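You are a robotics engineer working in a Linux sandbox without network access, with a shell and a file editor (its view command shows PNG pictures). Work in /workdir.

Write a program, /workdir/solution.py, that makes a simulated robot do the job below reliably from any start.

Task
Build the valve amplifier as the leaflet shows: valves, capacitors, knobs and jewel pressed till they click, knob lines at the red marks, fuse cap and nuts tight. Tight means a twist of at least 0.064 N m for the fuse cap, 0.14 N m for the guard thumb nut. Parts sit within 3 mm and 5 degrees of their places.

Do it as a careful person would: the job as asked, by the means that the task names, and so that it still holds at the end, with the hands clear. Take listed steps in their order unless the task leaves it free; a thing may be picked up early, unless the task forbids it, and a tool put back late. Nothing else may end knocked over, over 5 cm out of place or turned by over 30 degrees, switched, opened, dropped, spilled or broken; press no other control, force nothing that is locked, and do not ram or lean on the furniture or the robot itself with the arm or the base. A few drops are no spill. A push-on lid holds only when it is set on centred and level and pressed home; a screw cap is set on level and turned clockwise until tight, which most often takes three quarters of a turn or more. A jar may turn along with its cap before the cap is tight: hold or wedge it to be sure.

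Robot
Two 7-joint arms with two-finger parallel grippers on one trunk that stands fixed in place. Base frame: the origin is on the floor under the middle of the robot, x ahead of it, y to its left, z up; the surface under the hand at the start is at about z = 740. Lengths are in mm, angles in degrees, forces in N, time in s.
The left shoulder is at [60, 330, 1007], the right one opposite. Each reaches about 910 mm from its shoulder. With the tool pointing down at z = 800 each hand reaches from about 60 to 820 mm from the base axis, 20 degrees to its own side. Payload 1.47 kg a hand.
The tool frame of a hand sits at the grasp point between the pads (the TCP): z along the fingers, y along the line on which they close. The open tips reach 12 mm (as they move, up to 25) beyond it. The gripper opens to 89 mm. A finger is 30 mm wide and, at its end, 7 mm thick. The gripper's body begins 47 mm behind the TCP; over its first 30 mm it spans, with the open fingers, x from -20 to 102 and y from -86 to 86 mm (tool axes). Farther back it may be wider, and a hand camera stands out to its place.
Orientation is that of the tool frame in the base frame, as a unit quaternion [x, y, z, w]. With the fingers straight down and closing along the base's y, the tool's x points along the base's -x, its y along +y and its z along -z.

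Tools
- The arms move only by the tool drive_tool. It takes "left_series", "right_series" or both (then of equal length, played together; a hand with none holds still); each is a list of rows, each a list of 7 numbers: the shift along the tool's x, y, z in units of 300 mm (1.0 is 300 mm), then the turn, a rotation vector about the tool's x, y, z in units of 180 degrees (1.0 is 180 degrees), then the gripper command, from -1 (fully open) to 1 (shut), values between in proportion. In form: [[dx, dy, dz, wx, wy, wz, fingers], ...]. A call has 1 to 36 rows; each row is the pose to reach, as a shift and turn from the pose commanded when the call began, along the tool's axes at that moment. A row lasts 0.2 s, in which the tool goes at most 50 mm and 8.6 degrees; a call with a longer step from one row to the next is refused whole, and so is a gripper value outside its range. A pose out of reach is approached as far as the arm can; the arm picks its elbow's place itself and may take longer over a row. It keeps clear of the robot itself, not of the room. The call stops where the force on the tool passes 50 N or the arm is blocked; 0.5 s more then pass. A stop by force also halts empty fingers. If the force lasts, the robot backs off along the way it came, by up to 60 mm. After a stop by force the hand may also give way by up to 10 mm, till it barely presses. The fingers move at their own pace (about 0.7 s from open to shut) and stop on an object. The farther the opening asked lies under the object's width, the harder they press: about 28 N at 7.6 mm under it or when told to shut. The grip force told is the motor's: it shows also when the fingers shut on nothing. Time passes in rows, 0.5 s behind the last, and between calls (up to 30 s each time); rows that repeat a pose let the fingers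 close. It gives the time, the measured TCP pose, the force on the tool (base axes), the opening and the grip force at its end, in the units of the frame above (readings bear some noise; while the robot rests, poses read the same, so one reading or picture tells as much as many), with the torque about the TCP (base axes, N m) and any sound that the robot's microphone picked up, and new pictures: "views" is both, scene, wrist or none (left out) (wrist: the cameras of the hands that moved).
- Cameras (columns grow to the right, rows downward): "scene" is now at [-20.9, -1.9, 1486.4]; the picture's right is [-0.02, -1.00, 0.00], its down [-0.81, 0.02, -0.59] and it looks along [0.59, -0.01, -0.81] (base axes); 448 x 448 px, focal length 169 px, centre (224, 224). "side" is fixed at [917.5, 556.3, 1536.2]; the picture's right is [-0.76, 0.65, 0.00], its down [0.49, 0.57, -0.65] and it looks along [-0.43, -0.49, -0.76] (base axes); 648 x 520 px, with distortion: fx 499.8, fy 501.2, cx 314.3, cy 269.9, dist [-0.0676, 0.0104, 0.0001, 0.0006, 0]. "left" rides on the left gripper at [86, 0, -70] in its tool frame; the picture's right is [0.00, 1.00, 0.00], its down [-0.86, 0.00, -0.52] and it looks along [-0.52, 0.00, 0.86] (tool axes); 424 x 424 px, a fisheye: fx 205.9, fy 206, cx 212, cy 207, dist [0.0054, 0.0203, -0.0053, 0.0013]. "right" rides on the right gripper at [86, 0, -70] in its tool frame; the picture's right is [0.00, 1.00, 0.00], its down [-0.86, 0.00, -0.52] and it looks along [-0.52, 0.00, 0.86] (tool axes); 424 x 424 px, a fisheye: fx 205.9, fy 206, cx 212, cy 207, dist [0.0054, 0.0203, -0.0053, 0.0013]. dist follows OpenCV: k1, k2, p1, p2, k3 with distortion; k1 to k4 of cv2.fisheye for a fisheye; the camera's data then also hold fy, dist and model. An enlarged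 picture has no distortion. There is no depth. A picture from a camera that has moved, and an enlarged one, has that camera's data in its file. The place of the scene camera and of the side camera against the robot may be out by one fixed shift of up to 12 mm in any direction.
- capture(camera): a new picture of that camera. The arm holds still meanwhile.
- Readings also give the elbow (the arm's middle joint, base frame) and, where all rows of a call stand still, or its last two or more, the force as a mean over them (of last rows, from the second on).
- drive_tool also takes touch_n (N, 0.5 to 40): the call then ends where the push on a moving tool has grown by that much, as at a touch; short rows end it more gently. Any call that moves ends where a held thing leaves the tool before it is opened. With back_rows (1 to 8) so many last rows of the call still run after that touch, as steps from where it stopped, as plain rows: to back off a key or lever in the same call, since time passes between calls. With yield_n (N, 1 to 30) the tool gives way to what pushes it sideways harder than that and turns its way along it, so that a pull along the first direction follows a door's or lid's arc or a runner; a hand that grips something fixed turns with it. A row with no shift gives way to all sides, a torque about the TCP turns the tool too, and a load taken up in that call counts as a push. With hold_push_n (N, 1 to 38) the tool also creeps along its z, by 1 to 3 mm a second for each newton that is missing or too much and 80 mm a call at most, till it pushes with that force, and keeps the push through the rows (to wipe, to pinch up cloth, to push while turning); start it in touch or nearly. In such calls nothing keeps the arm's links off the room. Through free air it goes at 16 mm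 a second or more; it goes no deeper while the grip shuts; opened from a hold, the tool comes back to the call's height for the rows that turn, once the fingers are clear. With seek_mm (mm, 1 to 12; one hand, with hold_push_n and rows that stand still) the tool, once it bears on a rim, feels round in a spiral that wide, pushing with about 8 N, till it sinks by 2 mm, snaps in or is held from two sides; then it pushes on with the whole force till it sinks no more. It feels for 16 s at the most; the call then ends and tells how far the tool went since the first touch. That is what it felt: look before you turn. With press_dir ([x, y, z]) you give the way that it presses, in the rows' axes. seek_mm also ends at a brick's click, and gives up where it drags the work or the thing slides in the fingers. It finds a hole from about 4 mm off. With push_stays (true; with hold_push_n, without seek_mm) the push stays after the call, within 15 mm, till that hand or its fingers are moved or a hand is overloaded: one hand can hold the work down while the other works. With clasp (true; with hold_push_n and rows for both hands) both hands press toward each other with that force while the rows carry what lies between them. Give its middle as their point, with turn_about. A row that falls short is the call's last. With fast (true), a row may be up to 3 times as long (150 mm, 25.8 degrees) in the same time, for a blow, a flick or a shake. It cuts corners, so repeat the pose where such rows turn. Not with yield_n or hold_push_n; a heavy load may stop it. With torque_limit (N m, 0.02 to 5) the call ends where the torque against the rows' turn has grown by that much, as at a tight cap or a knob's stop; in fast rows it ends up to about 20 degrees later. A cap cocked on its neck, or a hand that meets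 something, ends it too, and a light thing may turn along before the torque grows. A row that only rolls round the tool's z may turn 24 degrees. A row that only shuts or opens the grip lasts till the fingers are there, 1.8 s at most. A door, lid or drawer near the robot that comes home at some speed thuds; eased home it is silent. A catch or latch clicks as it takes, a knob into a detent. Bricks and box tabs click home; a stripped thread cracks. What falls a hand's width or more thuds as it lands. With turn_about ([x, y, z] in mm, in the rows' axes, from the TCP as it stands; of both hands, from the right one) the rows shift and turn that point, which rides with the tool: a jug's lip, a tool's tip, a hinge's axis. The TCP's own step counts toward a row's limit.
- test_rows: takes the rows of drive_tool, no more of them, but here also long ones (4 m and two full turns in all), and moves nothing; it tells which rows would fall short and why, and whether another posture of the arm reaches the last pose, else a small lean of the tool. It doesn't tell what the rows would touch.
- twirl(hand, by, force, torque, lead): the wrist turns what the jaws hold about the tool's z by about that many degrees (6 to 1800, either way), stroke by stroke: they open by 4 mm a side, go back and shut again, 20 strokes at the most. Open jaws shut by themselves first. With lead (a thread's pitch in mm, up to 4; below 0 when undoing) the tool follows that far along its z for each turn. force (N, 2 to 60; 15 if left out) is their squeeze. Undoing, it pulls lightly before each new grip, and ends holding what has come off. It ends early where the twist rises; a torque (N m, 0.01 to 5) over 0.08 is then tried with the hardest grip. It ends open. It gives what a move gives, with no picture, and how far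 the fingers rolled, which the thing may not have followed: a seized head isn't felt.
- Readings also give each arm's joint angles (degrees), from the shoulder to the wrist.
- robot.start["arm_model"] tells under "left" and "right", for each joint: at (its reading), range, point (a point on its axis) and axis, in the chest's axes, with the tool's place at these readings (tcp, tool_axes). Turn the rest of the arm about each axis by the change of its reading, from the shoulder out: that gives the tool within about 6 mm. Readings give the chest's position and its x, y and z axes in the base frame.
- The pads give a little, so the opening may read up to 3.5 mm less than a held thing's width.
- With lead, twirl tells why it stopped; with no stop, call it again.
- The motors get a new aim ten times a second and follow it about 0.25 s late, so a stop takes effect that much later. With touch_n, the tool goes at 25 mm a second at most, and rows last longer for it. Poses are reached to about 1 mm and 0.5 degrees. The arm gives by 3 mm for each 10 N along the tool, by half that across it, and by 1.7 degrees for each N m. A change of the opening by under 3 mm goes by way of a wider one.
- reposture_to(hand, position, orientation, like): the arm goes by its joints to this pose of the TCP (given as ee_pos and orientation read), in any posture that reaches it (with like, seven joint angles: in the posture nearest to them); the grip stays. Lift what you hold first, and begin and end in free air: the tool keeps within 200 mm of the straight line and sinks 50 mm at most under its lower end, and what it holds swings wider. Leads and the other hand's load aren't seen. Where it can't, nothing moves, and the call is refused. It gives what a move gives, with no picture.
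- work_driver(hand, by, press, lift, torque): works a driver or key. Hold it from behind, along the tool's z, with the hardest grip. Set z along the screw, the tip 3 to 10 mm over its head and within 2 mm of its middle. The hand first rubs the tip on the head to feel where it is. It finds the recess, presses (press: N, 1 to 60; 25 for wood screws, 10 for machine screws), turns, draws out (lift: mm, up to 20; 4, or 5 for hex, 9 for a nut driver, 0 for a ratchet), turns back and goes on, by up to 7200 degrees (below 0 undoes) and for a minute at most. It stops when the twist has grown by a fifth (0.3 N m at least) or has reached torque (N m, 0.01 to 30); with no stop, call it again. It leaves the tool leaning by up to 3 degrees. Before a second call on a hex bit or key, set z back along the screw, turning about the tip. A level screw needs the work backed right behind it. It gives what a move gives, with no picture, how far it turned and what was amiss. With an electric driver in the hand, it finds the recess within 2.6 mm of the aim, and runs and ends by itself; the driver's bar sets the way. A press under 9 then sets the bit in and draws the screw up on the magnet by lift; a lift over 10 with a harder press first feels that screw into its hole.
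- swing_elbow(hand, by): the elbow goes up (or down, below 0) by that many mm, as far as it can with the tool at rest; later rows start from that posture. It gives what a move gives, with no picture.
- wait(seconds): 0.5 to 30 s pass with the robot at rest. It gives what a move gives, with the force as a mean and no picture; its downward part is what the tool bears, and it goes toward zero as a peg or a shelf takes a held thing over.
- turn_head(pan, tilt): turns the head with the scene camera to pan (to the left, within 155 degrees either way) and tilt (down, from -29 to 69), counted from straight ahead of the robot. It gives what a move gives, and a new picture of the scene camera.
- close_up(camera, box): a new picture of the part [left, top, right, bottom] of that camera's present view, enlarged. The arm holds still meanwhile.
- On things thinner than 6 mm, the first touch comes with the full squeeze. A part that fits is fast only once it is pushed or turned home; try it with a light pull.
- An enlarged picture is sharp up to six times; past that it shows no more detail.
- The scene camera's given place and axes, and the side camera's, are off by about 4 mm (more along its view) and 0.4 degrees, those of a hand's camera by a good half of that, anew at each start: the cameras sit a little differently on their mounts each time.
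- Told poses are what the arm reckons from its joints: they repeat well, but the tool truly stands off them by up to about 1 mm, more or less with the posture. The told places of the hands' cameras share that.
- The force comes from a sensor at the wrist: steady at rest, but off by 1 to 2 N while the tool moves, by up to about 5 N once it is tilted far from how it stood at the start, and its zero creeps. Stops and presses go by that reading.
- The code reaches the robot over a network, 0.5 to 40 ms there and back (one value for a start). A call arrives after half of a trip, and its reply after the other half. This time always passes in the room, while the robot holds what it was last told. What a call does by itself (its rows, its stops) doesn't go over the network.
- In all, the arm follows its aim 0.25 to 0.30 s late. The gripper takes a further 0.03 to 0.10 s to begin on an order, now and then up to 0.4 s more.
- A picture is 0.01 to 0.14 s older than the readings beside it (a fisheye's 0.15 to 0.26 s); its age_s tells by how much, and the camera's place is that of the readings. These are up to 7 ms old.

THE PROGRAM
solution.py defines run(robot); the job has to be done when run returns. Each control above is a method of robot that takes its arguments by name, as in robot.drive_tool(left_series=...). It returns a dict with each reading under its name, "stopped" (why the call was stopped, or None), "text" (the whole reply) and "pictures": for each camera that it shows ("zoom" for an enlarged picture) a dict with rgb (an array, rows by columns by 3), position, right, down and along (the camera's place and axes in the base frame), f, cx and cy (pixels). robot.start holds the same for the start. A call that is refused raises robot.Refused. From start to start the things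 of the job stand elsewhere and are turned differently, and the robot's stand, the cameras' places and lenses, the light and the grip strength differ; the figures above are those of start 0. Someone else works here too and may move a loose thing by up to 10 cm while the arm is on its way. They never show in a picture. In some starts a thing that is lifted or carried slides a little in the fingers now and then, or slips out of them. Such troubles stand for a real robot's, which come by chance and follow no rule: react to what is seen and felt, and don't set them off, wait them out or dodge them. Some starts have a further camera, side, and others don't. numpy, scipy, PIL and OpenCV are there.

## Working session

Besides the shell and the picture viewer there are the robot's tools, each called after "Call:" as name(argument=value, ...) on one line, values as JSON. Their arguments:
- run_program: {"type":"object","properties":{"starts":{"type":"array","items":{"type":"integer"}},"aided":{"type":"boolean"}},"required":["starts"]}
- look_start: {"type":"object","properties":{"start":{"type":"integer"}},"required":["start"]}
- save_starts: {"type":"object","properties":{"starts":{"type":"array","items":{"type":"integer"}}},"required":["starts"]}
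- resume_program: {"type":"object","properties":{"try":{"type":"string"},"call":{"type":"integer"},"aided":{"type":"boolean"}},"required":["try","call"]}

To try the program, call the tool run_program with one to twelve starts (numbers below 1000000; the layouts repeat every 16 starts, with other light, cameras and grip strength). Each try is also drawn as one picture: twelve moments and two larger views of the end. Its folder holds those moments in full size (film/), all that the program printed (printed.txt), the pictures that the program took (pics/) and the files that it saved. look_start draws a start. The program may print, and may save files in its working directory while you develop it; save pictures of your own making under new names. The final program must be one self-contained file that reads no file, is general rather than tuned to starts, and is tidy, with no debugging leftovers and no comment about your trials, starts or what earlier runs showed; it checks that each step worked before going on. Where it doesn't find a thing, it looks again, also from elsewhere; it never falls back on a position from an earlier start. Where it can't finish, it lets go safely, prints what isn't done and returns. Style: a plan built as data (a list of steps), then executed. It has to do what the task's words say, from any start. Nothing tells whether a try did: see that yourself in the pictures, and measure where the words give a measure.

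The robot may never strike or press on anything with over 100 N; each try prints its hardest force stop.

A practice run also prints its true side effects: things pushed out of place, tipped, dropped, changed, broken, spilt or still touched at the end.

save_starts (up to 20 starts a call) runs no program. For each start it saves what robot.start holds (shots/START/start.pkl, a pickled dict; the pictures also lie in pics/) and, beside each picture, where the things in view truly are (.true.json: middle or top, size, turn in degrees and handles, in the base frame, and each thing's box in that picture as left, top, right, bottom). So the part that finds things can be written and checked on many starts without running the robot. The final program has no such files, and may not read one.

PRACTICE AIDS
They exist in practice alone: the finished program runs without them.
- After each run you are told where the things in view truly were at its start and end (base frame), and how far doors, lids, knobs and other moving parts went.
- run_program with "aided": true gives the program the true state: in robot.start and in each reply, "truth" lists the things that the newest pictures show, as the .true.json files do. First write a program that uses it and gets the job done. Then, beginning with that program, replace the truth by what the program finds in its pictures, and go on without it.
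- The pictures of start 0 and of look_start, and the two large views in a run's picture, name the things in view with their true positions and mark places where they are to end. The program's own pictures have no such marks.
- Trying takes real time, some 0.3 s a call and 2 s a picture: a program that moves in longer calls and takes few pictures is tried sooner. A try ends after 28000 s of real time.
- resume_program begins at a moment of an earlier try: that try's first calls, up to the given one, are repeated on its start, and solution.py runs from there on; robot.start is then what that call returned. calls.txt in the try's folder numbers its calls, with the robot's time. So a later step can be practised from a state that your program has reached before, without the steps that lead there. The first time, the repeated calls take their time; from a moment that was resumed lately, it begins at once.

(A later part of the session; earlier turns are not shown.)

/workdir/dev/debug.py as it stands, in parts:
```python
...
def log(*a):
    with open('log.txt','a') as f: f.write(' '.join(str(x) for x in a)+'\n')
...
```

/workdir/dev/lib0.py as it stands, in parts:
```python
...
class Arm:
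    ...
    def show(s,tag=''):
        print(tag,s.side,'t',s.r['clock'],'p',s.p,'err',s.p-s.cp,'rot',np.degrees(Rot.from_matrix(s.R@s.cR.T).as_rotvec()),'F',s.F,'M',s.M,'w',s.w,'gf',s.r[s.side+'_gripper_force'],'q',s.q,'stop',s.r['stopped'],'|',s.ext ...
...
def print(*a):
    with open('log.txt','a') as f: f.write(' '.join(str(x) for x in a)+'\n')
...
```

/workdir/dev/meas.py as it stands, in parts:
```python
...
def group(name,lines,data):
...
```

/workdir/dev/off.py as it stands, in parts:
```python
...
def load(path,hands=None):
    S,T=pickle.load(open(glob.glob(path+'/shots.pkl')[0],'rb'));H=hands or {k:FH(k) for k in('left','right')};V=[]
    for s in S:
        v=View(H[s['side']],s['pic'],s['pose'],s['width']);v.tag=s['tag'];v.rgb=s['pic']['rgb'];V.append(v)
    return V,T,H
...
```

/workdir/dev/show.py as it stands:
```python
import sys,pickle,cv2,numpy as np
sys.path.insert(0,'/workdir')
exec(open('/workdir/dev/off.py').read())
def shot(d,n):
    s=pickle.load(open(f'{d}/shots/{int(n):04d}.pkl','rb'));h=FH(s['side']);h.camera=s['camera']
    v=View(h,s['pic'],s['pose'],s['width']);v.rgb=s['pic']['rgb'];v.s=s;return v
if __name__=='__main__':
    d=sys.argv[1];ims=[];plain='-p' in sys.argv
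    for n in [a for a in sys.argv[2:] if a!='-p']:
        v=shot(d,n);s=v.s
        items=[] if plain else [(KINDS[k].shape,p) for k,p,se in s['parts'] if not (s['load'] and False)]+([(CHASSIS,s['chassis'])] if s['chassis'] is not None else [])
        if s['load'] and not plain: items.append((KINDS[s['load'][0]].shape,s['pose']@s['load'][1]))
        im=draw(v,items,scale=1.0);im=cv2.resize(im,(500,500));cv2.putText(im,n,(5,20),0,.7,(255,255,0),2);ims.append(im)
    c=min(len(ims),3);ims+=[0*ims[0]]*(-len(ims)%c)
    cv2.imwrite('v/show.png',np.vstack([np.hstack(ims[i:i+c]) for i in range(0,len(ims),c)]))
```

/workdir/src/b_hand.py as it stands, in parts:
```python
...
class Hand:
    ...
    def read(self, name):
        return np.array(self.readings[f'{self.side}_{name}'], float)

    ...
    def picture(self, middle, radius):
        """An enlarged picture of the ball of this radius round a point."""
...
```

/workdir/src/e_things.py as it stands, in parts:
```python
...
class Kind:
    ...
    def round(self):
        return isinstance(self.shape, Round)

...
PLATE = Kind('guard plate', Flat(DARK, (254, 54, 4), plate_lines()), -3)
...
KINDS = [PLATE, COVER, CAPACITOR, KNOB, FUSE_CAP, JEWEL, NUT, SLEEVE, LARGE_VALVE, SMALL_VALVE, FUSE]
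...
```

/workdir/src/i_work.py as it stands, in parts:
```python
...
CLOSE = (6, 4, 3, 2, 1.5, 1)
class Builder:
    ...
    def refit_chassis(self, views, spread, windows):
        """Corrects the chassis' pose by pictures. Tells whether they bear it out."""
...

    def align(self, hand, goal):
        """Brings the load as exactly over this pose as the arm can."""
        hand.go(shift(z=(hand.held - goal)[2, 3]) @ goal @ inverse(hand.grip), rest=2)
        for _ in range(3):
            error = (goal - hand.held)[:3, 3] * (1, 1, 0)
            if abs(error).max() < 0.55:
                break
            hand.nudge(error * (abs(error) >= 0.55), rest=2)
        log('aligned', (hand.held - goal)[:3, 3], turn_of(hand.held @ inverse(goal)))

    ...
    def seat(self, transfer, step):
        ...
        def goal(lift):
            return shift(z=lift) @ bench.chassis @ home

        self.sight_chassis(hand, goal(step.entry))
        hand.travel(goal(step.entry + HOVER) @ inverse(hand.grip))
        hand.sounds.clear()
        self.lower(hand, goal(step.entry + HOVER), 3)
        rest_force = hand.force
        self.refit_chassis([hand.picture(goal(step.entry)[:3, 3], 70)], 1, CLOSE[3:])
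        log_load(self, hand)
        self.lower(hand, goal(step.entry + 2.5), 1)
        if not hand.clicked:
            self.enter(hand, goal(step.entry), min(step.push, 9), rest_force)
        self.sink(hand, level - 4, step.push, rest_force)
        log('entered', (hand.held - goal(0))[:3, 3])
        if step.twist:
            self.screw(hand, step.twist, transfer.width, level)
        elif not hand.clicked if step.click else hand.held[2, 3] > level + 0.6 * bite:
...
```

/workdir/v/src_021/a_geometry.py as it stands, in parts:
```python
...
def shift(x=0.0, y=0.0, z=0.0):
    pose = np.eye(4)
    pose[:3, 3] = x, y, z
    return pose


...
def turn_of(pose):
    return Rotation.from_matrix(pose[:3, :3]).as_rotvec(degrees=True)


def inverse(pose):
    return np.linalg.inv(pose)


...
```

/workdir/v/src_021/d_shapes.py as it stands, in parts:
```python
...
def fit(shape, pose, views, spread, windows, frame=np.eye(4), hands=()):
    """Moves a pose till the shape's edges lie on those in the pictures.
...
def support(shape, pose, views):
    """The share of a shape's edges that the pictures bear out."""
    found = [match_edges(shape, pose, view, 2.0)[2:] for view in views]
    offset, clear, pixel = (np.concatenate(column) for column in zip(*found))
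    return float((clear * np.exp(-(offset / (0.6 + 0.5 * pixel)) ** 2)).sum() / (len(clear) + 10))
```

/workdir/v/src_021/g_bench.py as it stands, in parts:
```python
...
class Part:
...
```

View /workdir/v/show.png

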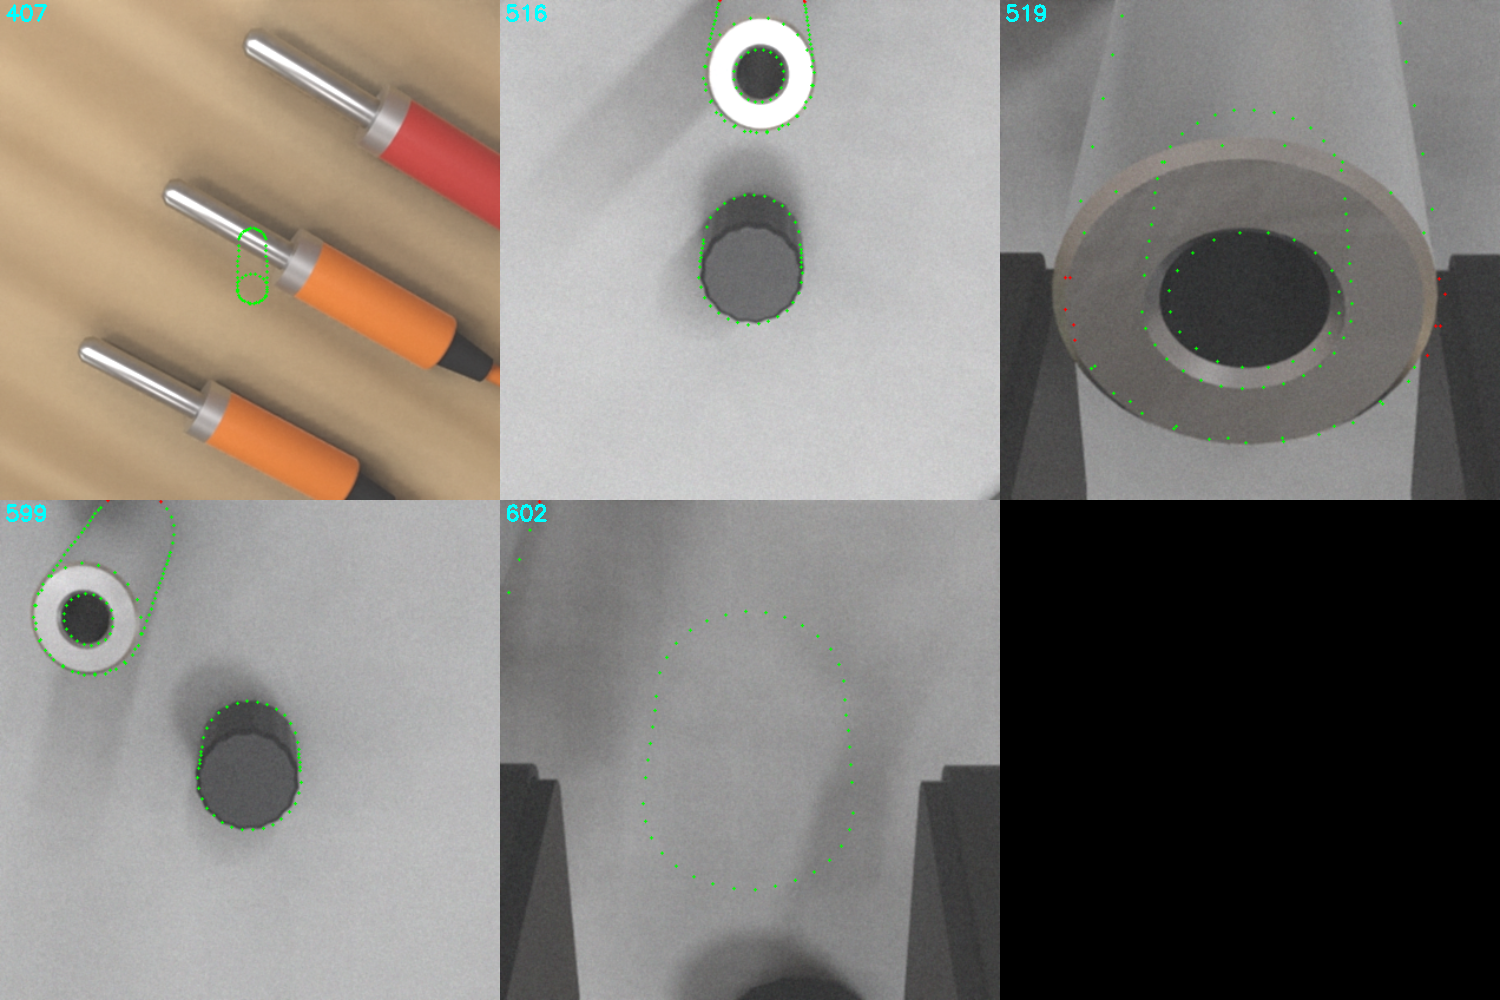

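```bash
cd /workdir && cat > dev/t16.py <<'EOF'
import sys,glob,re
sys.argv=['x']
exec(open('/workdir/dev/show.py').read().split("if __name__")[0])
for d in sorted(glob.glob('runs/02[01]_start*')):
    L=open(d+'/log.txt').read().splitlines()
    for i,l in enumerate(L):
        if 'INHAND' in l:
            n=[int(re.search(r'#(\d+)',x).group(1)) for x in L[i-3:i] if 'picture' in x][-1]
            v=shot(d,n)
            if KINDS[v.s['load'][0]] is not PLATE: continue
            tool=v.s['pose'];grip=v.s['load'][1];held=tool@grip;t=time.time()
            o=f'{d} {n} {l.strip()[:36]:38} before {support(PLATE.shape,held,[v]):.2f}'
            sl=[tool@shift(x,0,z)@grip for x,z in product(range(-9,10),range(-4,13))]
            sc=np.array([support(PLATE.shape,p,[v]) for p in sl]);p=sl[sc.argmax()]
            o+=f' grid {np.round((p-held)[:3,3]@tool[:3,:3],1)} {sc.max():.2f}'
            p=fit(PLATE.shape,p,[v],(1,0.3,1,0,1,0),CLOSE[3:] if 0 else (2,1.5,1),frame=tool)
            o+=f' | {np.round((p-held)[:3,3]@tool[:3,:3],1)} {np.round(turn_of(inverse(held)@p),1)} {support(PLATE.shape,p,[v]):.2f} {time.time()-t:.1f}s'
            print(o)
EOF
python3 dev/t16.py; python3 dev/show.py runs/021_start41 786 894 782
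```

```text
runs/020_start32 802 INHAND err [ 0.52 -0.35  0.24] tilt    before 0.60 grid [-1.  0.  0.] 0.65 | [-0.9  0.   0. ] [0.  0.1 0. ] 0.66 0.1s
runs/020_start33 735 INHAND err [-0.1  -0.23  0.71] tilt    before 0.64 grid [-1.  0.  0.] 0.68 | [-0.9 -0.2  0.1] [ 0.  0. -0.] 0.73 0.1s
runs/020_start34 1060 INHAND err [-0.37 -0.1   0.33] tilt    before 0.75 grid [0. 0. 0.] 0.75 | [-0.2 -0.1  0.1] [-0. -0. -0.] 0.76 0.1s
runs/020_start35 725 INHAND err [-1.47  0.84  4.57] tilt    before 0.19 grid [ 9. -0.  9.] 0.25 | [ 8.9 -0.1  9.3] [-0.   0.4 -0. ] 0.24 0.1s
runs/020_start37 1045 INHAND err [ 0.61 -0.21  0.03] tilt    before 0.49 grid [-2.  0.  1.] 0.52 | [-1.6 -0.1  1. ] [-0.  -0.2 -0. ] 0.53 0.1s
runs/021_start38 772 INHAND err [ 0.42  0.38 -0.18] tilt    before 0.53 grid [-1.  0. -0.] 0.55 | [-0.7 -0.  -0.1] [ 0.  -0.1  0. ] 0.56 0.1s
runs/021_start39 910 INHAND err [ 0.13 -0.63  0.43] tilt    before 0.48 grid [0. 0. 0.] 0.48 | [ 0.4 -0.  -0.4] [-0.  -0.2 -0. ] 0.49 0.1s
runs/021_start40 699 INHAND err [-0.53 -0.24 -0.54] tilt    before 0.43 grid [-0. -0. -1.] 0.53 | [ 0.3 -0.1 -0.9] [-0. -0.  0.] 0.53 0.1s
runs/021_start41 786 INHAND err [-4.96  0.07  0.35] tilt    before 0.32 grid [-5. -0. -0.] 0.60 | [-5.1  0.1 -0.2] [-0.  0.  0.] 0.61 0.1s
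runs/021_start41 894 INHAND err [0.44 0.44 3.79] tilt 1 0   before 0.25 grid [-1.  0.  4.] 0.57 | [-0.7 -0.1  3.5] [0. 0. 0.] 0.60 0.1s
runs/021_start42 750 INHAND err [ 0.25 -0.58 -0.06] tilt    before 0.52 grid [-1.  0. -0.] 0.53 | [-0.5  0.1 -0.3] [-0.   0.2 -0. ] 0.57 0.1s
runs/021_start42 788 INHAND err [-0.52 -0.65  0.38] tilt    before 0.48 grid [-2.  0.  1.] 0.50 | [-1.4  0.1  0.5] [-0.   0.4  0. ] 0.55 0.1s
runs/021_start43 854 INHAND err [ 1.32 -1.03  1.12] tilt    before 0.52 grid [ 2. -0. -1.] 0.55 | [ 1.5 -0.1 -0.5] [-0.  -0.1 -0. ] 0.57 0.1s
runs/021_start44 960 INHAND err [0.7  0.32 0.66] tilt 0 0   before 0.53 grid [ 1. -0. -1.] 0.53 | [ 0.8  0.  -0.8] [0.  0.2 0. ] 0.54 0.1s
runs/021_start45 816 INHAND err [1.32 1.41 0.92] tilt 0 0   before 0.63 grid [0. 0. 0.] 0.63 | [ 0.4 -0.  -0.1] [-0.  -0.1  0. ] 0.64 0.1sTraceback (most recent call last):
  File "/workdir/dev/show.py", line 10, in <module>
    v=shot(d,n);s=v.s
  File "/workdir/dev/show.py", line 5, in shot
    s=pickle.load(open(f'{d}/shots/{int(n):04d}.pkl','rb'));h=FH(s['side']);h.camera=s['camera']
                  ~~~~^^^^^^^^^^^^^^^^^^^^^^^^^^^^^^^^^^^^
FileNotFoundError: [Errno 2] No such file or directory: 'runs/021_start41/shots/0782.pkl'
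```

```bash
cd /workdir && python3 - <<'EOF'
p='src/i_work.py';s=open(p).read()
s=s.replace('''        self.refit_chassis([hand.picture(goal(step.entry)[:3, 3], 70)], 1, CLOSE[3:])
''','''        view = hand.picture(goal(step.entry)[:3, 3], 70)
        if step.kind is PLATE:
            self.follow_slide(hand, view)
        self.refit_chassis([view], 1, CLOSE[3:])
''')
s=s.replace('''    def align(self, hand, goal):''','''    def follow_slide(self, hand, view):
        """Corrects the grip if the picture shows clearly that the load has slid in the fingers."""
        def shown(grip):
            return support(hand.load.kind.shape, view.tool @ grip, [view])

        best = max((shift(x, 0, z) @ hand.grip for x, z in product(range(-9, 10), range(-4, 13))), key=shown)
        if shown(best) > max(shown(hand.grip) + 0.15, 0.45):
            log('slid', (best - hand.grip)[:3, 3], shown(best), shown(hand.grip))
            hand.grip = best

    def align(self, hand, goal):''')
open(p,'w').write(s)
EOF
grep -n "TROUBLE" runs/021_start*/log.txt; grep -B45 "TROUBLE the large valve does not go home" runs/021_start39/log.txt | cut -c1-150 | grep -v "drive 2  p"
```

```text
runs/021_start39/log.txt:522:TROUBLE the large valve does not go home
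runs/021_start39/log.txt:992:TROUBLE the knob slipped out of the fingers
runs/021_start41/log.txt:1435:TROUBLE the guard plate does not go into its seat
runs/021_start42/log.txt:1198:TROUBLE the guard plate does not go home
runs/021_start44/log.txt:1236:TROUBLE the sleeve slipped out of the fingers
   INHAND err [0.01 1.67 0.89] tilt 1 0.4 yaw 6.4
   #338 501.0 r drive 12 {'touch_n': 3} p[552.7 -30.  847.8] F[ 0.2 -0.3  0. ] M[0.05 0.03 0.  ] w26.8 q=[   9   -5   52 -141] 
   #339 502.1 r drive 3  p[552.7 -30.  847.8] F[ 0.2 -0.2  0. ] M[0.03 0.02 0.  ] w26.8 q=[   9   -5   52 -141] 
aligned [-0.25 -0.08  2.96] [-0.06  0.08 -0.09]
   sink 61.0 [-0.4  0.1  0. ]
   sink 58.5 [-0.5  0.1  0. ]
   sink 57.8 [1.  0.2 0.6]
   sink 56.7 [-0.2 -0.3  2.1]
   sink 55.6 [-0.6 -0.3  3.1]
   sink 55.3 [-1.  -0.7  4.3]
   sink 54.6 [-2.  -1.5  6.5]
   sink 54.5 [-0.2  0.   6.6]
   sink 54.3 [-1.7 -0.9 10. ]
   sink 54.3 [-1.7 -0.9 10. ]
   sink 54.3 [-2.4 -1.4 11.6]
   sink 54.2 [-1.7 -1.6 12.3]
   sink 54.1 [-1.3 -1.  14.1]
   sink 54.0 [-1.7 -1.4 15.8]
   sink 53.9 [-1.7 -1.9 18.3]
   sink 53.7 [-1.7 -1.  19.2]
   sink 53.5 [-0.8 -1.  20.4]
   sink 52.0 [-0.9 -1.1 21.6]
   sink 51.0 [-0.9  0.  21.3]
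   sink 50.5 [ 0.   0.2 21.1]
   sink 49.7 [-0.7 -0.2 22.9]
entered [1.32 0.41 0.69]
TROUBLE the large valve does not go home
```

```bash
cd /workdir && grep -h "^after" runs/021_start*/log.txt | awk '{for(i=1;i<=NF;i++) if($i=="tilt") print $(i+1)}' | sort -n | uniq -c; for d in runs/021_start*; do echo $d; grep -E "^(after|STATE)" $d/log.txt | awk '/^STATE/{k=$2} /^after/{s=$0; sub(/.*foot/,"",s); split(s,a," "); if((k>=3&&k<=6)||k==10||k==11) printf "%s:%s/%s/%s ", k,a[1],a[3],a[5]; else printf "%s:%s/%s ",k,a[1],a[3]} END{print ""}'; done
```

```text
     95 0
     23 1
      1 3
runs/021_start38
0:50.0/1 1:50.0/1 2:49.0/0 3:49.0/0/-1 4:50.0/0/-0 5:50.0/0/-0 6:50.0/0/-0 7:49.0/0 8:63.0/0 9:after/0.70 10:51.0/0/-1 11:51.0/0/-0 12:49.0/0 13:49.0/0 14:134.0/0 15:138.0/0 16:138.0/0 
runs/021_start39
0:50.0/1 1:51.0/1 2:49.0/0 3:50.0/1/-2 4:50.0/0/0 5:49.0/0/0 6:49.0/0/0 7:49.0/0 8:63.0/0 9:after/0.73 10:after/0.40/ 11:51.0/0/1 12:49.0/0 13:49.0/0 14:134.0/0 15:138.0/0 16:138.0/0 
runs/021_start40
0:51.0/1 1:51.0/1 2:49.0/0 3:49.0/0/-2 4:49.0/0/3 5:49.0/0/1 6:49.0/0/2 7:49.0/0 8:63.0/0 9:after/0.69 10:51.0/0/0 11:after/0.45/ 12:49.0/0 13:49.0/0 14:134.0/0 15:138.0/0 16:138.0/0 
runs/021_start41
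0:50.0/1 1:50.0/1 2:49.0/0 3:49.0/3/-3 4:50.0/1/-1 5:49.0/0/-0 6:49.0/0/-1 7:49.0/0 8:63.0/0 9:after/0.63 10:after/0.51/ 11:51.0/0/-0 12:49.0/0 13:49.0/0 14:134.0/0 15:138.0/0 16:138.0/0 
runs/021_start42
0:51.0/0 1:50.0/0 2:49.0/0 3:49.0/0/-2 4:49.0/1/1 5:49.0/1/1 6:49.0/1/1 7:49.0/0 8:63.0/0 9:after/0.75 10:after/0.40/ 11:51.0/0/-1 12:49.0/0 13:49.0/0 14:134.0/0 
runs/021_start43
0:51.0/1 1:51.0/1 2:49.0/0 3:50.0/0/1 4:49.0/1/2 5:49.0/0/-1 6:50.0/0/1 7:49.0/0 8:63.0/0 9:after/0.72 10:after/0.49/ 11:51.0/0/2 12:49.0/0 13:49.0/0 14:134.0/0 15:138.0/0 16:138.0/0 
runs/021_start44
0:50.0/1 1:50.0/1 2:49.0/0 3:50.0/1/-1 4:50.0/1/-4 5:49.0/1/-2 6:49.0/1/1 7:49.0/0 8:63.0/0 9:after/0.70 10:after/0.54/ 11:51.0/0/-1 12:49.0/0 13:49.0/0 14:134.0/0 15:138.0/0 16:138.0/0 
runs/021_start45
0:51.0/0 1:51.0/1 2:49.0/0 3:49.0/0/-1 4:49.0/0/1 5:49.0/0/1 6:49.0/0/-3 7:49.0/0 8:63.0/0 9:after/0.68 10:after/0.40/ 11:51.0/0/-1 12:49.0/0 13:49.0/0 14:134.0/0 15:138.0/0 16:138.0/0 
```

```bash
cd /workdir && awk '/^STATE 3 /{f=1} /^STATE 4 /{f=0} f' runs/021_start41/log.txt | cut -c1-170 | tail -52; grep -h INHAND runs/02[01]_start*/log.txt | sed 's/.*tilt//' | awk '{print $1, int($2+0.5)}' | sort -n | uniq -c
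```

```text
   #330 410.7 r drive 2  p[459.6  17.6 842.1] F[ 7.1 -2.  -0.4] M[-0.17 -0.26 -0.01] w19.6 q=[  6  -4  47 -31] 
   sink 55.6 [ 7.  -2.  -0.2]
   #331 411.7 r drive 2  p[459.7  17.6 842. ] F[ 5.9 -1.2 -0.4] M[-0.1  -0.24 -0.02] w19.6 q=[  6  -3  47 -32] 
   sink 55.5 [ 5.8 -1.2 -0.2]
   #332 412.6 r drive 2  p[459.8  17.6 842. ] F[ 3.6 -2.5  2.4] M[-0.09 -0.15 -0.02] w19.6 q=[  6  -3  48 -32] 
   sink 55.5 [ 3.5 -2.5  2.6]
   #333 413.6 r drive 2  p[459.9  17.5 842. ] F[ 1.7 -2.1  3.8] M[-0.13 -0.04 -0.02] w19.6 q=[  6  -3  48 -32] 
   sink 55.5 [ 1.6 -2.1  4. ]
   #334 414.6 r drive 2  p[460.   17.5 842. ] F[ 1.5 -1.4  5.4] M[-0.1   0.02 -0.05] w19.6 q=[  6  -3  48 -32] 
   sink 55.5 [ 1.4 -1.4  5.6]
   #335 415.5 r drive 2  p[460.   17.5 842. ] F[ 1.  -2.1  7. ] M[-0.11  0.08 -0.04] w19.6 q=[  6  -3  48 -32] 
   sink 55.5 [ 0.9 -2.1  7.2]
   #336 416.5 r drive 2  p[460.1  17.4 841.8] F[-1.4 -2.2 10.6] M[-0.13  0.17  0.  ] w19.6 q=[  6  -3  48 -33] 
   sink 55.3 [-1.5 -2.2 10.8]
feel [-0.86 -2.21 -2.74] [-1.5 -2.2 10.8]
   #337 417.5 r drive 2  p[460.   17.4 841.8] F[2.8 1.4 0.6] M[-0.02 -0.02 -0.01] w19.6 q=[  7  -3  48 -32] 
   #338 418.6 r drive 3  p[460.   17.8 841.8] F[ 1.4 -3.6  2.6] M[-0.14 -0.04 -0.02] w19.6 q=[  6  -3  48 -32] 
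   #339 419.8 r drive 3  p[460.1  18.  841.9] F[ 1.  -5.   3.2] M[-0.26  0.02 -0.03] w19.6 q=[  6  -3  48 -32] 
   #340 420.9 r drive 3  p[460.3  18.4 842.2] F[ 0.3 -7.7  4.4] M[-0.34  0.03 -0.01] w19.6 q=[  6  -4  49 -32] 
   #341 422.1 r drive 3  p[460.6  18.8 842. ] F[  0.  -10.4   5.7] M[-0.46  0.03  0.  ] w19.6 q=[  3  -2  49 -32] 
aligned [ 0.45 -1.78 -2.54] [-1.2   0.4  -0.32]
   sink 55.5 [ -0.1 -10.4   5.9]
   #342 423.1 r drive 2  p[460.6  18.9 842. ] F[  0.2 -10.5   5.5] M[-0.43  0.03  0.  ] w19.6 q=[  3  -2  49 -32] 
   sink 55.5 [  0.1 -10.5   5.7]
   #343 424.0 r drive 2  p[460.6  18.8 842. ] F[ 0.7 -8.3  4.9] M[-0.4   0.06 -0.03] w19.6 q=[  4  -2  49 -32] 
   sink 55.5 [ 0.6 -8.3  5.1]
   #344 425.0 r drive 2  p[460.4  18.8 842. ] F[ 1.7 -7.1  5.2] M[-0.35  0.02 -0.04] w19.6 q=[  4  -2  49 -32] 
   sink 55.5 [ 1.6 -7.1  5.4]
   #345 425.9 r drive 2  p[460.5  18.8 842. ] F[ 0.2 -7.7  5.7] M[-0.29  0.03 -0.04] w19.6 q=[  4  -2  49 -32] 
   sink 55.5 [ 0.1 -7.7  5.9]
   #346 426.9 r drive 2  p[460.6  18.7 842. ] F[ 0.7 -6.1  5. ] M[-0.29  0.09 -0.05] w19.6 q=[  4  -2  49 -33] 
   sink 55.5 [ 0.6 -6.1  5.2]
   #347 427.9 r drive 2  p[460.6  18.6 842. ] F[-0.7 -6.   8.1] M[-0.25  0.09 -0.02] w19.6 q=[  4  -2  48 -33] 
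   sink 55.5 [-0.8 -6.   8.3]
   #348 428.8 r drive 2  p[460.6  18.5 841.9] F[-0.3 -4.3  7.3] M[-0.2   0.1  -0.02] w19.6 q=[  4  -2  48 -33] 
   sink 55.4 [-0.4 -4.3  7.5]
   #349 429.8 r drive 2  p[460.5  18.3 841.9] F[ 0.2 -3.   6.9] M[-0.12  0.13 -0.02] w19.6 q=[  4  -2  48 -33] 
   sink 55.4 [ 0.1 -3.   7.1]
   #350 430.8 r drive 2  p[460.5  18.3 841.9] F[-0.3 -3.3  8.5] M[-0.13  0.15 -0.01] w19.6 q=[  4  -2  48 -33] 
   sink 55.4 [-0.4 -3.3  8.7]
   #351 431.7 r drive 2  p[460.5  18.3 841. ] F[-0.1 -1.4  8.5] M[-0.12  0.09  0.  ] w19.6 q=[  4  -2  48 -33] 
   sink 54.5 [-0.2 -1.4  8.7]
   #352 432.7 r drive 2  p[460.4  18.2 839.4] F[ 0.1 -1.4  8.5] M[-0.08  0.08  0.  ] w19.6 q=[  4  -2  47 -33]  heard: snap
   sink 52.9 [ 0.  -1.4  8.7]
   sink 52.9 [ 0.  -1.4  8.7]
entered [-0.56 -1.41  3.86]
seated [-0.56 -1.41  3.86] [-0.01  0.17  0.09] ['heard: snap']
   #353 434.2 r drive 2  p[460.4  18.2 839.3] F[ 0.7  0.4 -0.1] M[-0.06  0.1   0.  ] w30.4 q=[  4  -2  47 -33] 
   #354 435.6 r drive 4  p[459.   18.1 879. ] F[ 0.3  0.3 -0.2] M[-0.04  0.06 -0.01] w30.4 q=[  4  -1  54 -33] 
   #355 436.4 r drive 1  p[458.9  18.1 878.7] F[ 0.4  0.1 -0.2] M[-0.01  0.07 -0.01] w30.4 q=[  4  -1  54 -33] 
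   #356 picture
after support 0.26 TRUTH [-62.45 -13.2   78.  ] foot 49.0 tilt 3 yaw -3
    153 0 0
     35 0 1
      2 0 2
      2 0 5
      1 0 6
     25 1 0
     14 1 1
      3 1 2
      1 2 0
      1 2 1
      1 11 2
      1 91 92
      1 92 91
      1 94 94
```

```bash
cd /workdir && awk '/^STATE 3 /{f=1} /^STATE 4 /{f=0} f' runs/021_start41/log.txt | cut -c1-170 | head -64; grep -B3 "INHAND.*tilt 11" runs/02[01]_start*/log.txt | cut -c1-200;  grep -E "INHAND.*tilt 0 [56]" runs/02[01]_start*/log.txt | cut -c1-200
```

```text
STATE 3 call 215 wall 408
STEP ['small valve'] 272.2
   #216 274.4 l drive 5  p[466.6 -76.1 965.9] F[-0.4  0.6  0.2] M[-0.09 -0.07 -0.01] w82.5 q=[ 3 -1 69  1] 
   #217 277.6 l repos   p[ 300.8  559.5 1080. ] F[-0.2  0.2  0. ] M[-0.02 -0.04 -0.01] w82.5 q=[ 0  0 83 -3] 
   #218 279.3 l drive 2  p[ 298.8  560.6 1079.9] F[-0.1  0.3  0. ] M[-0.03 -0.03 -0.01] w82.5 q=[-1  0 83 -4] 
   #219 281.9 r repos   p[ 585.7 -236.8  964.6] F[ 0.4 -0.4 -0.4] M[0.06 0.07 0.  ] w34.4 q=[-22   6  66  91] 
   #220 282.9 r drive 2  p[ 586.2 -238.6  965.8] F[ 0.3  0.2 -0.1] M[-0.03  0.04  0.  ] w30.4 q=[-23   5  66  91] 
   #221 picture
confirm small valve [ 0.73  0.92 -0.01] support 0.58 [ 586.65 -236.81  746.02]
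   #222 286.7 r repos   p[ 589.7 -219.6  964.9] F[ 0.2 -0.2 -0.4] M[ 0.03  0.03 -0.01] w30.4 q=[ 20  -6  66 -65] 
   #223 287.6 r drive 2  p[ 589.7 -219.6  965. ] F[ 0.2 -0.2 -0.1] M[0.03 0.03 0.  ] w30.4 q=[ 20  -5  66 -65] 
   #224 picture
confirm small valve [-0.11 -0.4   0.03] support 0.56 [ 586.54 -237.22  746.05]
   #225 291.8 r repos   p[ 586.6 -237.7  965.7] F[0.4 0.2 0. ] M[-0.03  0.06  0.  ] w30.4 q=[-20   5  66  91] 
   #226 292.8 r drive 2  p[ 586.5 -236.6  964.3] F[ 0.3  0.1 -0.1] M[-0.02  0.04  0.  ] w30.4 q=[-20   5  66  91] 
transfer small valve right True 4.8 lean 0 0 [460.53  20.07 789.  ]
   #227 294.5 r drive 6  p[ 586.8 -238.2  839.6] F[ 0.  -0.1  0. ] M[0.01 0.01 0.  ] w30.4 q=[-21  11  48  87] 
   #228 picture
confirm last small valve [-0.03  0.03  0.02] -0.9 support 0.59
   #229 295.4 r drive 1  p[ 587.  -237.1  840. ] F[ 0.   0.  -0.1] M[-0.01  0.   -0.01] w30.4 q=[-21  11  48  87] 
   #230 298.2 r drive 11 {'touch_n': 8} p[ 585.6 -236.6  792.5] F[ 0.3  0.3 -0.1] M[-0.04  0.04  0.  ] w30.4 q=[-20  13  42  86] 
   #231 299.4 r drive 2  p[ 585.6 -236.6  792.6] F[0.1 0.2 0.2] M[-0.02  0.    0.01] w19.6 q=[-20  13  42  86] 
   #232 300.7 r drive 4  p[ 586.  -236.2  817.7] F[ 0.4  0.1 -0.5] M[-0.01  0.06 -0.01] w19.6 q=[-20  12  45  87] 
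   #233 302.7 r drive 7  p[ 586.9 -236.5  986.3] F[ 0.2  0.1 -0.5] M[-0.02  0.02 -0.01] w19.6 q=[-22   5  69  92] 
   #234 305.9 r repos   p[460.5  19.9 986.4] F[ 0.3 -0.1  0. ] M[ 0.01  0.04 -0.01] w19.6 q=[  6  -1  69 -33] 
   #235 306.8 r drive 2  p[460.6  18.8 986.2] F[0.3 0.  0. ] M[-0.01  0.05  0.  ] w19.6 q=[  6  -1  69 -34] 
   #236 picture
chassis [0.87 0.21 0.  ] -0.01 support 0.9
   #237 307.9 r drive 2  p[460.7  19.9 987.5] F[ 0.2 -0.1 -0.2] M[0.02 0.04 0.  ] w19.6 q=[  6  -1  69 -34] 
   #238 315.6 r drive 36 {'touch_n': 3} p[461.2  19.8 856. ] F[ 0.1  0.  -0.2] M[0.01 0.02 0.  ] w19.6 q=[  6  -2  50 -33] 
   #239 picture
chassis [-0.49  0.01  0.  ] -0.03 support 0.75
   INHAND err [ 1.17 -1.6   3.77] tilt 0 0.2 yaw -3.0
   #240 318.4 r drive 11 {'touch_n': 3} p[460.8  19.5 847.1] F[-0.2 -0.6 -0.1] M[0.03 0.03 0.  ] w19.6 q=[  6  -3  48 -33] 
   #241 319.6 r drive 3  p[461.   19.3 847.1] F[ 0.3 -0.4  0.1] M[-0.02  0.06  0.  ] w19.6 q=[  6  -2  48 -33] 
aligned [ 0.08 -0.05  2.57] [ 0.31  0.13 -0.32]
   sink 60.6 [ 0.2 -0.4  0.3]
   #242 320.5 r drive 2  p[461.1  19.5 846.2] F[-0.2 -0.5  1.6] M[-0.01  0.06  0.  ] w19.6 q=[  6  -2  48 -33] 
   sink 59.7 [-0.3 -0.5  1.8]
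   #243 321.5 r drive 2  p[461.2  19.1 845.3] F[-0.3 -0.7  2.5] M[0.   0.07 0.01] w19.6 q=[  6  -2  48 -33] 
   sink 58.8 [-0.4 -0.7  2.7]
   #244 322.5 r drive 2  p[461.3  19.1 844.8] F[-1.  -1.1  4.1] M[-0.04  0.07  0.01] w19.6 q=[  6  -2  48 -33] 
   sink 58.3 [-1.1 -1.1  4.3]
   #245 323.4 r drive 2  p[461.2  19.4 843.9] F[-1.6 -1.3  5.4] M[-0.09  0.09  0.01] w19.6 q=[  6  -2  48 -33] 
   sink 57.4 [-1.7 -1.3  5.6]
   #246 324.4 r drive 2  p[461.   19.4 843.4] F[-0.3 -1.4  6.2] M[-0.07  0.07  0.  ] w19.6 q=[  6  -2  47 -33] 
   sink 56.9 [-0.4 -1.4  6.4]
   #247 325.4 r drive 2  p[461.1  19.1 842.9] F[-0.6 -0.4  7.6] M[-0.03  0.06  0.  ] w19.6 q=[  6  -2  47 -33] 
   sink 56.4 [-0.7 -0.4  7.8]
   #248 326.3 r drive 2  p[461.1  19.1 842.4] F[-1.2 -1.3  9.1] M[0.01 0.09 0.01] w19.6 q=[  6  -2  47 -33] 
   sink 55.9 [-1.3 -1.3  9.3]
feel [ 0.34 -0.01 -2.13] [-1.3 -1.3  9.3]
   #249 327.3 r drive 2  p[461.   19.  842.4] F[ 2.6  2.6 -0.5] M[ 0.08 -0.09  0.  ] w19.6 q=[  6  -2  47 -33] 
   #250 328.4 r drive 3  p[460.9  19.6 842.6] F[ 2.   3.5 -1.2] M[ 0.19 -0.06 -0.01] w19.6 q=[  6  -3  48 -32] 
   #251 329.6 r drive 3  p[461.   19.6 842.6] F[ 2.   3.7 -1. ] M[ 0.15 -0.06  0.  ] w19.6 q=[  6  -3  48 -32] 
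   #252 330.8 r drive 3  p[460.8  19.4 842.6] F[ 3.5  5.5 -1.9] M[ 0.25 -0.15 -0.02] w19.6 q=[  6  -3  47 -32] 
   #253 331.9 r drive 3  p[460.6  18.9 842.8] F[ 3.5  6.4 -1.9] M[ 0.29 -0.16 -0.03] w19.6 q=[  6  -3  47 -33] 
aligned [ 0.06  0.5  -1.73] [ 0.25 -0.36  0.09]
   sink 56.3 [ 3.4  6.4 -1.7]
   #254 332.9 r drive 2  p[460.7  18.9 842.8] F[ 2.3  5.5 -1.5] M[ 0.22 -0.09 -0.02] w19.6 q=[  6  -3  47 -33] 
   sink 56.3 [ 2.2  5.5 -1.3]
   #255 333.8 r drive 2  p[461.   19.1 842.9] F[ 0.   3.1 -0.3] M[0.15 0.02 0.  ] w19.6 q=[  6  -3  48 -33] 
   sink 56.4 [-0.1  3.1 -0.1]
   #256 334.8 r drive 2  p[461.1  19.2 842.9] F[-2.7  0.4  4.3] M[0.06 0.09 0.01] w19.6 q=[  6  -3  48 -33] 
runs/020_start35/log.txt-   #724 936.8 l drive 7  p[420.7  92.5 785. ] F[ 0.1 -1.  -2. ] M[ 0.16  0.02 -0.04] w54.0 q=[-4  1 31 -1] 
runs/020_start35/log.txt-   #725 picture
runs/020_start35/log.txt-load [ 1.19 -0.88  6.26] [-1.12 -1.68  0.25] support [0.2, 0.25, 0.23, 0.25]
runs/020_start35/log.txt:   INHAND err [-1.47  0.84  4.57] tilt 11 2.1 yaw 
runs/020_start34/log.txt:   INHAND err [ 3.56  1.35 -5.74] tilt 0 5.2 yaw -0.3
runs/020_start34/log.txt:   INHAND err [ 3.35  1.55 -5.53] tilt 0 5.8 yaw -0.3
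runs/020_start36/log.txt:   INHAND err [ 1.19  1.7  -4.74] tilt 0 5.4 yaw 0.1
```

```bash
cd /workdir && cat > dev/t16.py <<'EOF'
import sys,glob,re
sys.argv=['x']
exec(open('/workdir/dev/show.py').read().split("if __name__")[0])
R=[]
for d in sorted(glob.glob('runs/02[01]_start*')):
    L=open(d+'/log.txt').read().splitlines()
    for i,l in enumerate(L):
        if 'INHAND' in l:
            n=[int(re.search(r'#(\d+)',x).group(1)) for x in L[i-4:i] if 'picture' in x][-1]
            v=shot(d,n);kind=KINDS[v.s['load'][0]]
            tool=v.s['pose'];grip=v.s['load'][1];held=tool@grip
            t=[t for t in v.s['truth'] if t['name'].endswith(kind.name) and np.linalg.norm(t['centre']-Part(kind,held).middle)<30]
            if not t: continue
            err=(np.array(t[0]['centre'])-Part(kind,held).middle)@tool[:3,:3]
            offs=list(product(range(-9,10),range(-3,14)))
            sc=np.array([support(kind.shape,tool@shift(x,0,z)@grip,[v]) for x,z in offs]);b=support(kind.shape,held,[v])
            R.append((kind.name,d[5:],n,err,offs[sc.argmax()],b,sc.max()))
for k,d,n,err,o,b,m in sorted(R,key=lambda r:r[0]):
    if m-b>0.08 or abs(err).max()>2.5: print(f'{k:12.12} {d} {n:5} err {np.round(err,1)} est {o} {b:.2f} -> {m:.2f}', 'ACCEPT' if m>max(b+0.15,0.45) else '')
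for k in KINDS: print(k.name,np.round(np.percentile([r[5] for r in R if r[0]==k.name],[5,50,95]),2))
EOF
python3 dev/t16.py; for d in runs/021_start*; do grep -E "^(feel|transfer|   sink|aligned)" $d/log.txt | awk -v d=$d '/^transfer/{k=$2" "$3;n=0} /^aligned/{t=""} /sink/{gsub(/[][]/," "); if(t==""&&$5>1.5)t=$2; z=$2; f=$5} /^feel/{n++; if(n<3) print d,k,"touch",t,"end",z,f}'; done
```

```text
capacitor    020_start32   126 err [-1.2  0.6 -0.3] est (1, -2) 0.17 -> 0.33 
capacitor    020_start32   162 err [0.8 1.2 2.4] est (0, 2) 0.18 -> 0.45 
capacitor    020_start33   145 err [-0.2  0.4 -0.1] est (0, -1) 0.35 -> 0.54 ACCEPT
capacitor    020_start33   181 err [ 1.1 -0.4  2.5] est (1, 1) 0.12 -> 0.46 ACCEPT
capacitor    020_start34   145 err [ 0.4  0.8 -0.1] est (0, -1) 0.39 -> 0.52 
capacitor    020_start34   178 err [ 0.2  0.  -0.8] est (1, -2) 0.35 -> 0.52 ACCEPT
capacitor    020_start36   141 err [-0.5  0.4 -0.3] est (1, -2) 0.23 -> 0.41 
capacitor    021_start38   184 err [ 0.2 -0.2 -0.5] est (1, -2) 0.32 -> 0.41 
capacitor    021_start39   223 err [-0.1  0.2 -0.6] est (0, -1) 0.29 -> 0.53 ACCEPT
capacitor    021_start44   200 err [1.  0.1 0.3] est (0, -1) 0.32 -> 0.49 ACCEPT
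fuse         020_start33   450 err [0.7 0.3 0.1] est (3, 9) 0.47 -> 0.56 
fuse         020_start37   499 err [ 0.6  0.4 -0. ] est (2, -1) 0.32 -> 0.53 ACCEPT
fuse         021_start41   489 err [ 0.3 -0.5 -0.2] est (1, -2) 0.49 -> 0.58 
fuse cap     021_start42   467 err [ 0.3 -0.3 -0.3] est (-1, 0) 0.48 -> 0.59 
fuse cap     021_start45   540 err [0.7 1.  0.4] est (1, 0) 0.44 -> 0.64 ACCEPT
guard plate  021_start40   699 err [-0.5 -0.2 -0.5] est (0, -1) 0.43 -> 0.53 
guard plate  021_start41   786 err [-5.   0.1  0.3] est (-5, 0) 0.32 -> 0.60 ACCEPT
guard plate  021_start41   894 err [0.4 0.4 3.8] est (-1, 4) 0.25 -> 0.57 ACCEPT
knob         020_start32   689 err [0.1 0.6 0.5] est (-1, 0) 0.36 -> 0.45 
knob         021_start39   795 err [-0.8  0.3  1.4] est (-1, 2) 0.41 -> 0.55 
knob         021_start42   632 err [-1.1  0.2 -0.2] est (-1, 0) 0.48 -> 0.57 
knob         021_start44   753 err [ 0.1  0.2 -0.5] est (-1, 0) 0.37 -> 0.54 ACCEPT
large valve  020_start32   273 err [-0.8  2.6  0.7] est (-2, 1) 0.30 -> 0.51 ACCEPT
large valve  020_start32   296 err [0.6 2.9 1. ] est (0, 0) 0.70 -> 0.70 
large valve  020_start32   320 err [0.  2.7 0.8] est (-1, 1) 0.44 -> 0.47 
large valve  020_start32   357 err [-0.1  2.8  1.4] est (-1, 1) 0.56 -> 0.60 
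large valve  020_start33   340 err [-0.3  1.7  0.8] est (-1, 0) 0.46 -> 0.62 ACCEPT
large valve  020_start34   330 err [0.3 1.7 0.6] est (0, -1) 0.42 -> 0.52 
large valve  020_start35   287 err [-0.3  1.7  0.6] est (-1, 0) 0.30 -> 0.51 ACCEPT
large valve  020_start36   364 err [-0.1 -2.2  0.6] est (-1, 0) 0.36 -> 0.47 
large valve  020_start37   285 err [-2.2  1.6  4.4] est (-1, 8) 0.32 -> 0.49 ACCEPT
large valve  021_start38   303 err [-0.   2.1  1.1] est (-2, 2) 0.54 -> 0.68 
large valve  021_start39   386 err [0.4 1.2 0.9] est (-2, 2) 0.50 -> 0.60 
large valve  021_start39   425 err [-0.9  1.9  0.6] est (-7, 0) 0.23 -> 0.45 ACCEPT
large valve  021_start40   278 err [-1.1 -1.7  0.9] est (-2, 2) 0.56 -> 0.66 
large valve  021_start40   318 err [1.5 1.5 1.1] est (-3, 4) 0.48 -> 0.58 
large valve  021_start41   377 err [-0.5  1.7  1.5] est (-2, 2) 0.46 -> 0.69 ACCEPT
large valve  021_start41   415 err [ 0.8 -1.6  0.7] est (8, 12) 0.02 -> 0.17 
large valve  021_start43   388 err [0.3 2.2 0.9] est (-3, 3) 0.38 -> 0.54 ACCEPT
large valve  021_start44   399 err [-1.9  1.6  0.2] est (-2, 8) 0.19 -> 0.55 ACCEPT
large valve  021_start44   484 err [-0.9  2.2  0.7] est (-3, 3) 0.31 -> 0.58 ACCEPT
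large valve  021_start45   408 err [0.7 2.4 1. ] est (-3, 3) 0.41 -> 0.60 ACCEPT
sleeve       020_start33   667 err [-0.2  0.6  0.1] est (1, -2) 0.53 -> 0.62 
sleeve       020_start33   700 err [ 0.2 -0.1  0.3] est (-1, 0) 0.47 -> 0.67 ACCEPT
sleeve       020_start35   679 err [-1.   0.6  0. ] est (0, -1) 0.41 -> 0.56 ACCEPT
sleeve       021_start39   867 err [-1.   0.1 -0.2] est (-2, 2) 0.49 -> 0.60 
sleeve       021_start40   619 err [-1.2 -0.2 -0.1] est (0, -2) 0.51 -> 0.64 
sleeve       021_start43   728 err [-1.  -0.8 -0.3] est (0, -1) 0.57 -> 0.69 
sleeve       021_start45   775 err [-0.4  1.4  0. ] est (0, -2) 0.49 -> 0.61 
small valve  020_start32   394 err [-1.3  2.7  0.9] est (-2, 1) 0.32 -> 0.41 
small valve  020_start33   253 err [ 0.9 -0.  -0.8] est (-3, 4) 0.26 -> 0.63 ACCEPT
small valve  020_start33   277 err [ 1.5  0.6 -0.2] est (-1, 3) 0.50 -> 0.60 
small valve  020_start33   301 err [-0.9 -1.8  0.5] est (-2, 1) 0.41 -> 0.49 
small valve  020_start33   413 err [-1.7  1.2  1.1] est (-2, 1) 0.40 -> 0.53 
small valve  020_start34   257 err [ 0.4 -2.3  1.1] est (-1, 0) 0.30 -> 0.45 ACCEPT
small valve  020_start34   367 err [1.6 1.6 0.9] est (7, 0) 0.24 -> 0.42 
small valve  020_start34   386 err [  1.7   1.4 -11.7] est (-8, 1) 0.15 -> 0.40 
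small valve  020_start34   412 err [1.4 1.4 0.1] est (9, -1) 0.18 -> 0.43 
small valve  020_start34   428 err [  1.5   1.5 -13.5] est (-9, -1) 0.15 -> 0.38 
small valve  020_start34   454 err [1.2 1.2 1.3] est (7, 0) 0.14 -> 0.45 
small valve  020_start34   472 err [  1.7   1.9 -10.8] est (-9, 1) 0.15 -> 0.43 
small valve  020_start34   498 err [1.7 1.8 0.9] est (3, 9) 0.20 -> 0.39 
small valve  020_start34   516 err [  1.7   2.1 -12.6] est (-8, -2) 0.14 -> 0.38 
small valve  020_start34   542 err [1.6 1.6 0.8] est (6, 1) 0.19 -> 0.46 ACCEPT
small valve  020_start34   560 err [  1.5   1.4 -10.9] est (-8, 1) 0.13 -> 0.39 
small valve  020_start34   586 err [1.8 2.3 0.5] est (4, 8) 0.20 -> 0.44 
small valve  020_start34   603 err [  2.2   1.7 -13.3] est (-7, -3) 0.18 -> 0.38 
small valve  020_start34   629 err [1.3 1.  1.1] est (8, -1) 0.18 -> 0.43 
small valve  020_start34   646 err [  1.8   1.9 -12.8] est (-9, 0) 0.19 -> 0.41 
small valve  020_start35   250 err [-1.2  1.7  0.2] est (-1, 1) 0.45 -> 0.55 
small valve  020_start35   361 err [0.7 1.3 0.4] est (2, 11) 0.27 -> 0.40 
small valve  020_start35   377 err [  1.1   2.3 -12.7] est (-9, 0) 0.11 -> 0.43 
small valve  020_start35   401 err [-1.4  1.3  0.8] est (-2, 1) 0.38 -> 0.54 ACCEPT
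small valve  020_start36   276 err [0.  1.3 0.4] est (1, 11) 0.26 -> 0.39 
small valve  020_start36   293 err [ -0.7   1.7 -11.4] est (-7, -2) 0.15 -> 0.39 
small valve  020_start36   319 err [-0.8  1.8 13.4] est (1, 12) 0.20 -> 0.51 ACCEPT
small valve  020_start36   472 err [1.  1.5 0.7] est (4, 8) 0.24 -> 0.42 
small valve  020_start36   489 err [  0.6   1.8 -14.1] est (-8, -3) 0.11 -> 0.40 
small valve  020_start36   592 err [-0.2 -1.8 -2.2] est (-2, 1) 0.31 -> 0.57 ACCEPT
small valve  020_start36   707 err [ 0.7 -1.   0.3] est (0, -1) 0.43 -> 0.60 ACCEPT
small valve  020_start36   731 err [0.9 2.1 0.8] est (-1, 2) 0.57 -> 0.67 
small valve  020_start36   774 err [  0.6   1.8 -12.7] est (-7, -3) 0.19 -> 0.42 
small valve  020_start36   798 err [-0.2  1.6  0.5] est (4, 6) 0.29 -> 0.44 
small valve  020_start36   816 err [  0.2   2.  -12.3] est (-8, -1) 0.17 -> 0.42 
small valve  020_start36   840 err [0.5 0.8 1. ] est (2, 11) 0.27 -> 0.46 ACCEPT
small valve  020_start36   856 err [  0.2   1.3 -12.3] est (-8, -2) 0.23 -> 0.38 
small valve  020_start36   991 err [-2.2 -1.6 -1.3] est (0, -2) 0.20 -> 0.60 ACCEPT
small valve  021_start38   264 err [-0.7 -1.9  0.3] est (-2, 1) 0.45 -> 0.57 
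small valve  021_start39   299 err [0.3 1.6 1.9] est (-2, 3) 0.35 -> 0.53 ACCEPT
small valve  021_start40   238 err [ 1.  -1.4  0.3] est (7, 0) 0.20 -> 0.44 
small valve  021_start40   358 err [0.6 1.4 0.6] est (0, 13) 0.17 -> 0.38 
small valve  021_start41   239 err [ 1.2 -1.6  3.8] est (8, -2) 0.25 -> 0.43 
small valve  021_start42   397 err [1.2 1.1 0.8] est (4, 9) 0.22 -> 0.39 
small valve  021_start43   259 err [-0.8 -1.7  0.9] est (-1, 0) 0.45 -> 0.57 
small valve  021_start43   427 err [1.1 1.  0.9] est (2, 12) 0.22 -> 0.43 
small valve  021_start44   360 err [0.9 1.7 0.6] est (4, 4) 0.31 -> 0.49 ACCEPT
small valve  021_start44   523 err [0.9 1.9 0.5] est (-6, 8) 0.23 -> 0.33 
small valve  021_start45   473 err [-1.1  2.7  1.1] est (-2, 2) 0.36 -> 0.45 
thumb nut    020_start33   765 err [ 0.1 -0.1  0.3] est (1, -2) 0.56 -> 0.67 
thumb nut    020_start34  1388 err [-0.4  0.7  0.3] est (1, -2) 0.50 -> 0.59 
thumb nut    021_start39   943 err [-0.  -0.1 -0.2] est (1, -2) 0.54 -> 0.73 ACCEPT
thumb nut    021_start39  1200 err [-0.5 -0.   0.2] est (0, -1) 0.47 -> 0.74 ACCEPT
thumb nut    021_start41   927 err [ 0.8 -0.9 -0.1] est (2, -3) 0.54 -> 0.65 
transformer  020_start33   217 err [0.6 0.2 0.3] est (-2, 1) 0.29 -> 0.57 ACCEPT
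transformer  020_start37   211 err [ 0.3 -0.4  4.7] est (-1, 5) 0.14 -> 0.66 ACCEPT
transformer  021_start38   223 err [ 1.8 -0.1 -0.3] est (0, 2) 0.51 -> 0.62 
transformer  021_start39   260 err [-0.6 -0.3  0.4] est (-2, 1) 0.19 -> 0.67 ACCEPT
guard plate [0.23 0.52 0.67]
transformer cover [0.17 0.55 0.66]
capacitor [0.17 0.38 0.54]
knob [0.36 0.53 0.66]
fuse cap [0.44 0.59 0.64]
runs/021_start39 knob right touch 61.8 end 61.7 9.6
runs/021_start41 small valve touch 59.7 end 55.9 9.3
runs/021_start41 small valve touch 56.4 end 55.9 9.6
runs/021_start41 guard plate touch 150.6 end 150.5 6.8
runs/021_start41 guard plate touch 150.2 end 150.1 6.8
runs/021_start42 knob right touch 62.1 end 62.0 9.2
runs/021_start45 thumb nut touch 149.8 end 149.8 6.Traceback (most recent call last):
  File "/workdir/dev/t16.py", line 20, in <module>
    for k in KINDS: print(k.name,np.round(np.percentile([r[5] for r in R if r[0]==k.name],[5,50,95]),2))
                                          ~~~~~~~~~~~~~^^^^^^^^^^^^^^^^^^^^^^^^^^^^^^^^^^^^^^^^^^^^^
    return _quantile_unchecked(
        a, q, axis, out, overwrite_input, method, keepdims, weights)
    return _ureduce(a,
                    func=_quantile_ureduce_func,
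    ...<5 lines>...
                    overwrite_input=overwrite_input,
                    method=method)
    r = func(a, **kwargs)
    result = _quantile(arr,
                       quantiles=q,
    ...<2 lines>...
                       out=out,
                       weights=wgt)
    slices_having_nans = np.isnan(arr[-1, ...])
                                  ~~~^^^^^^^^^
IndexError: index -1 is out of bounds for axis 0 with size 0
```

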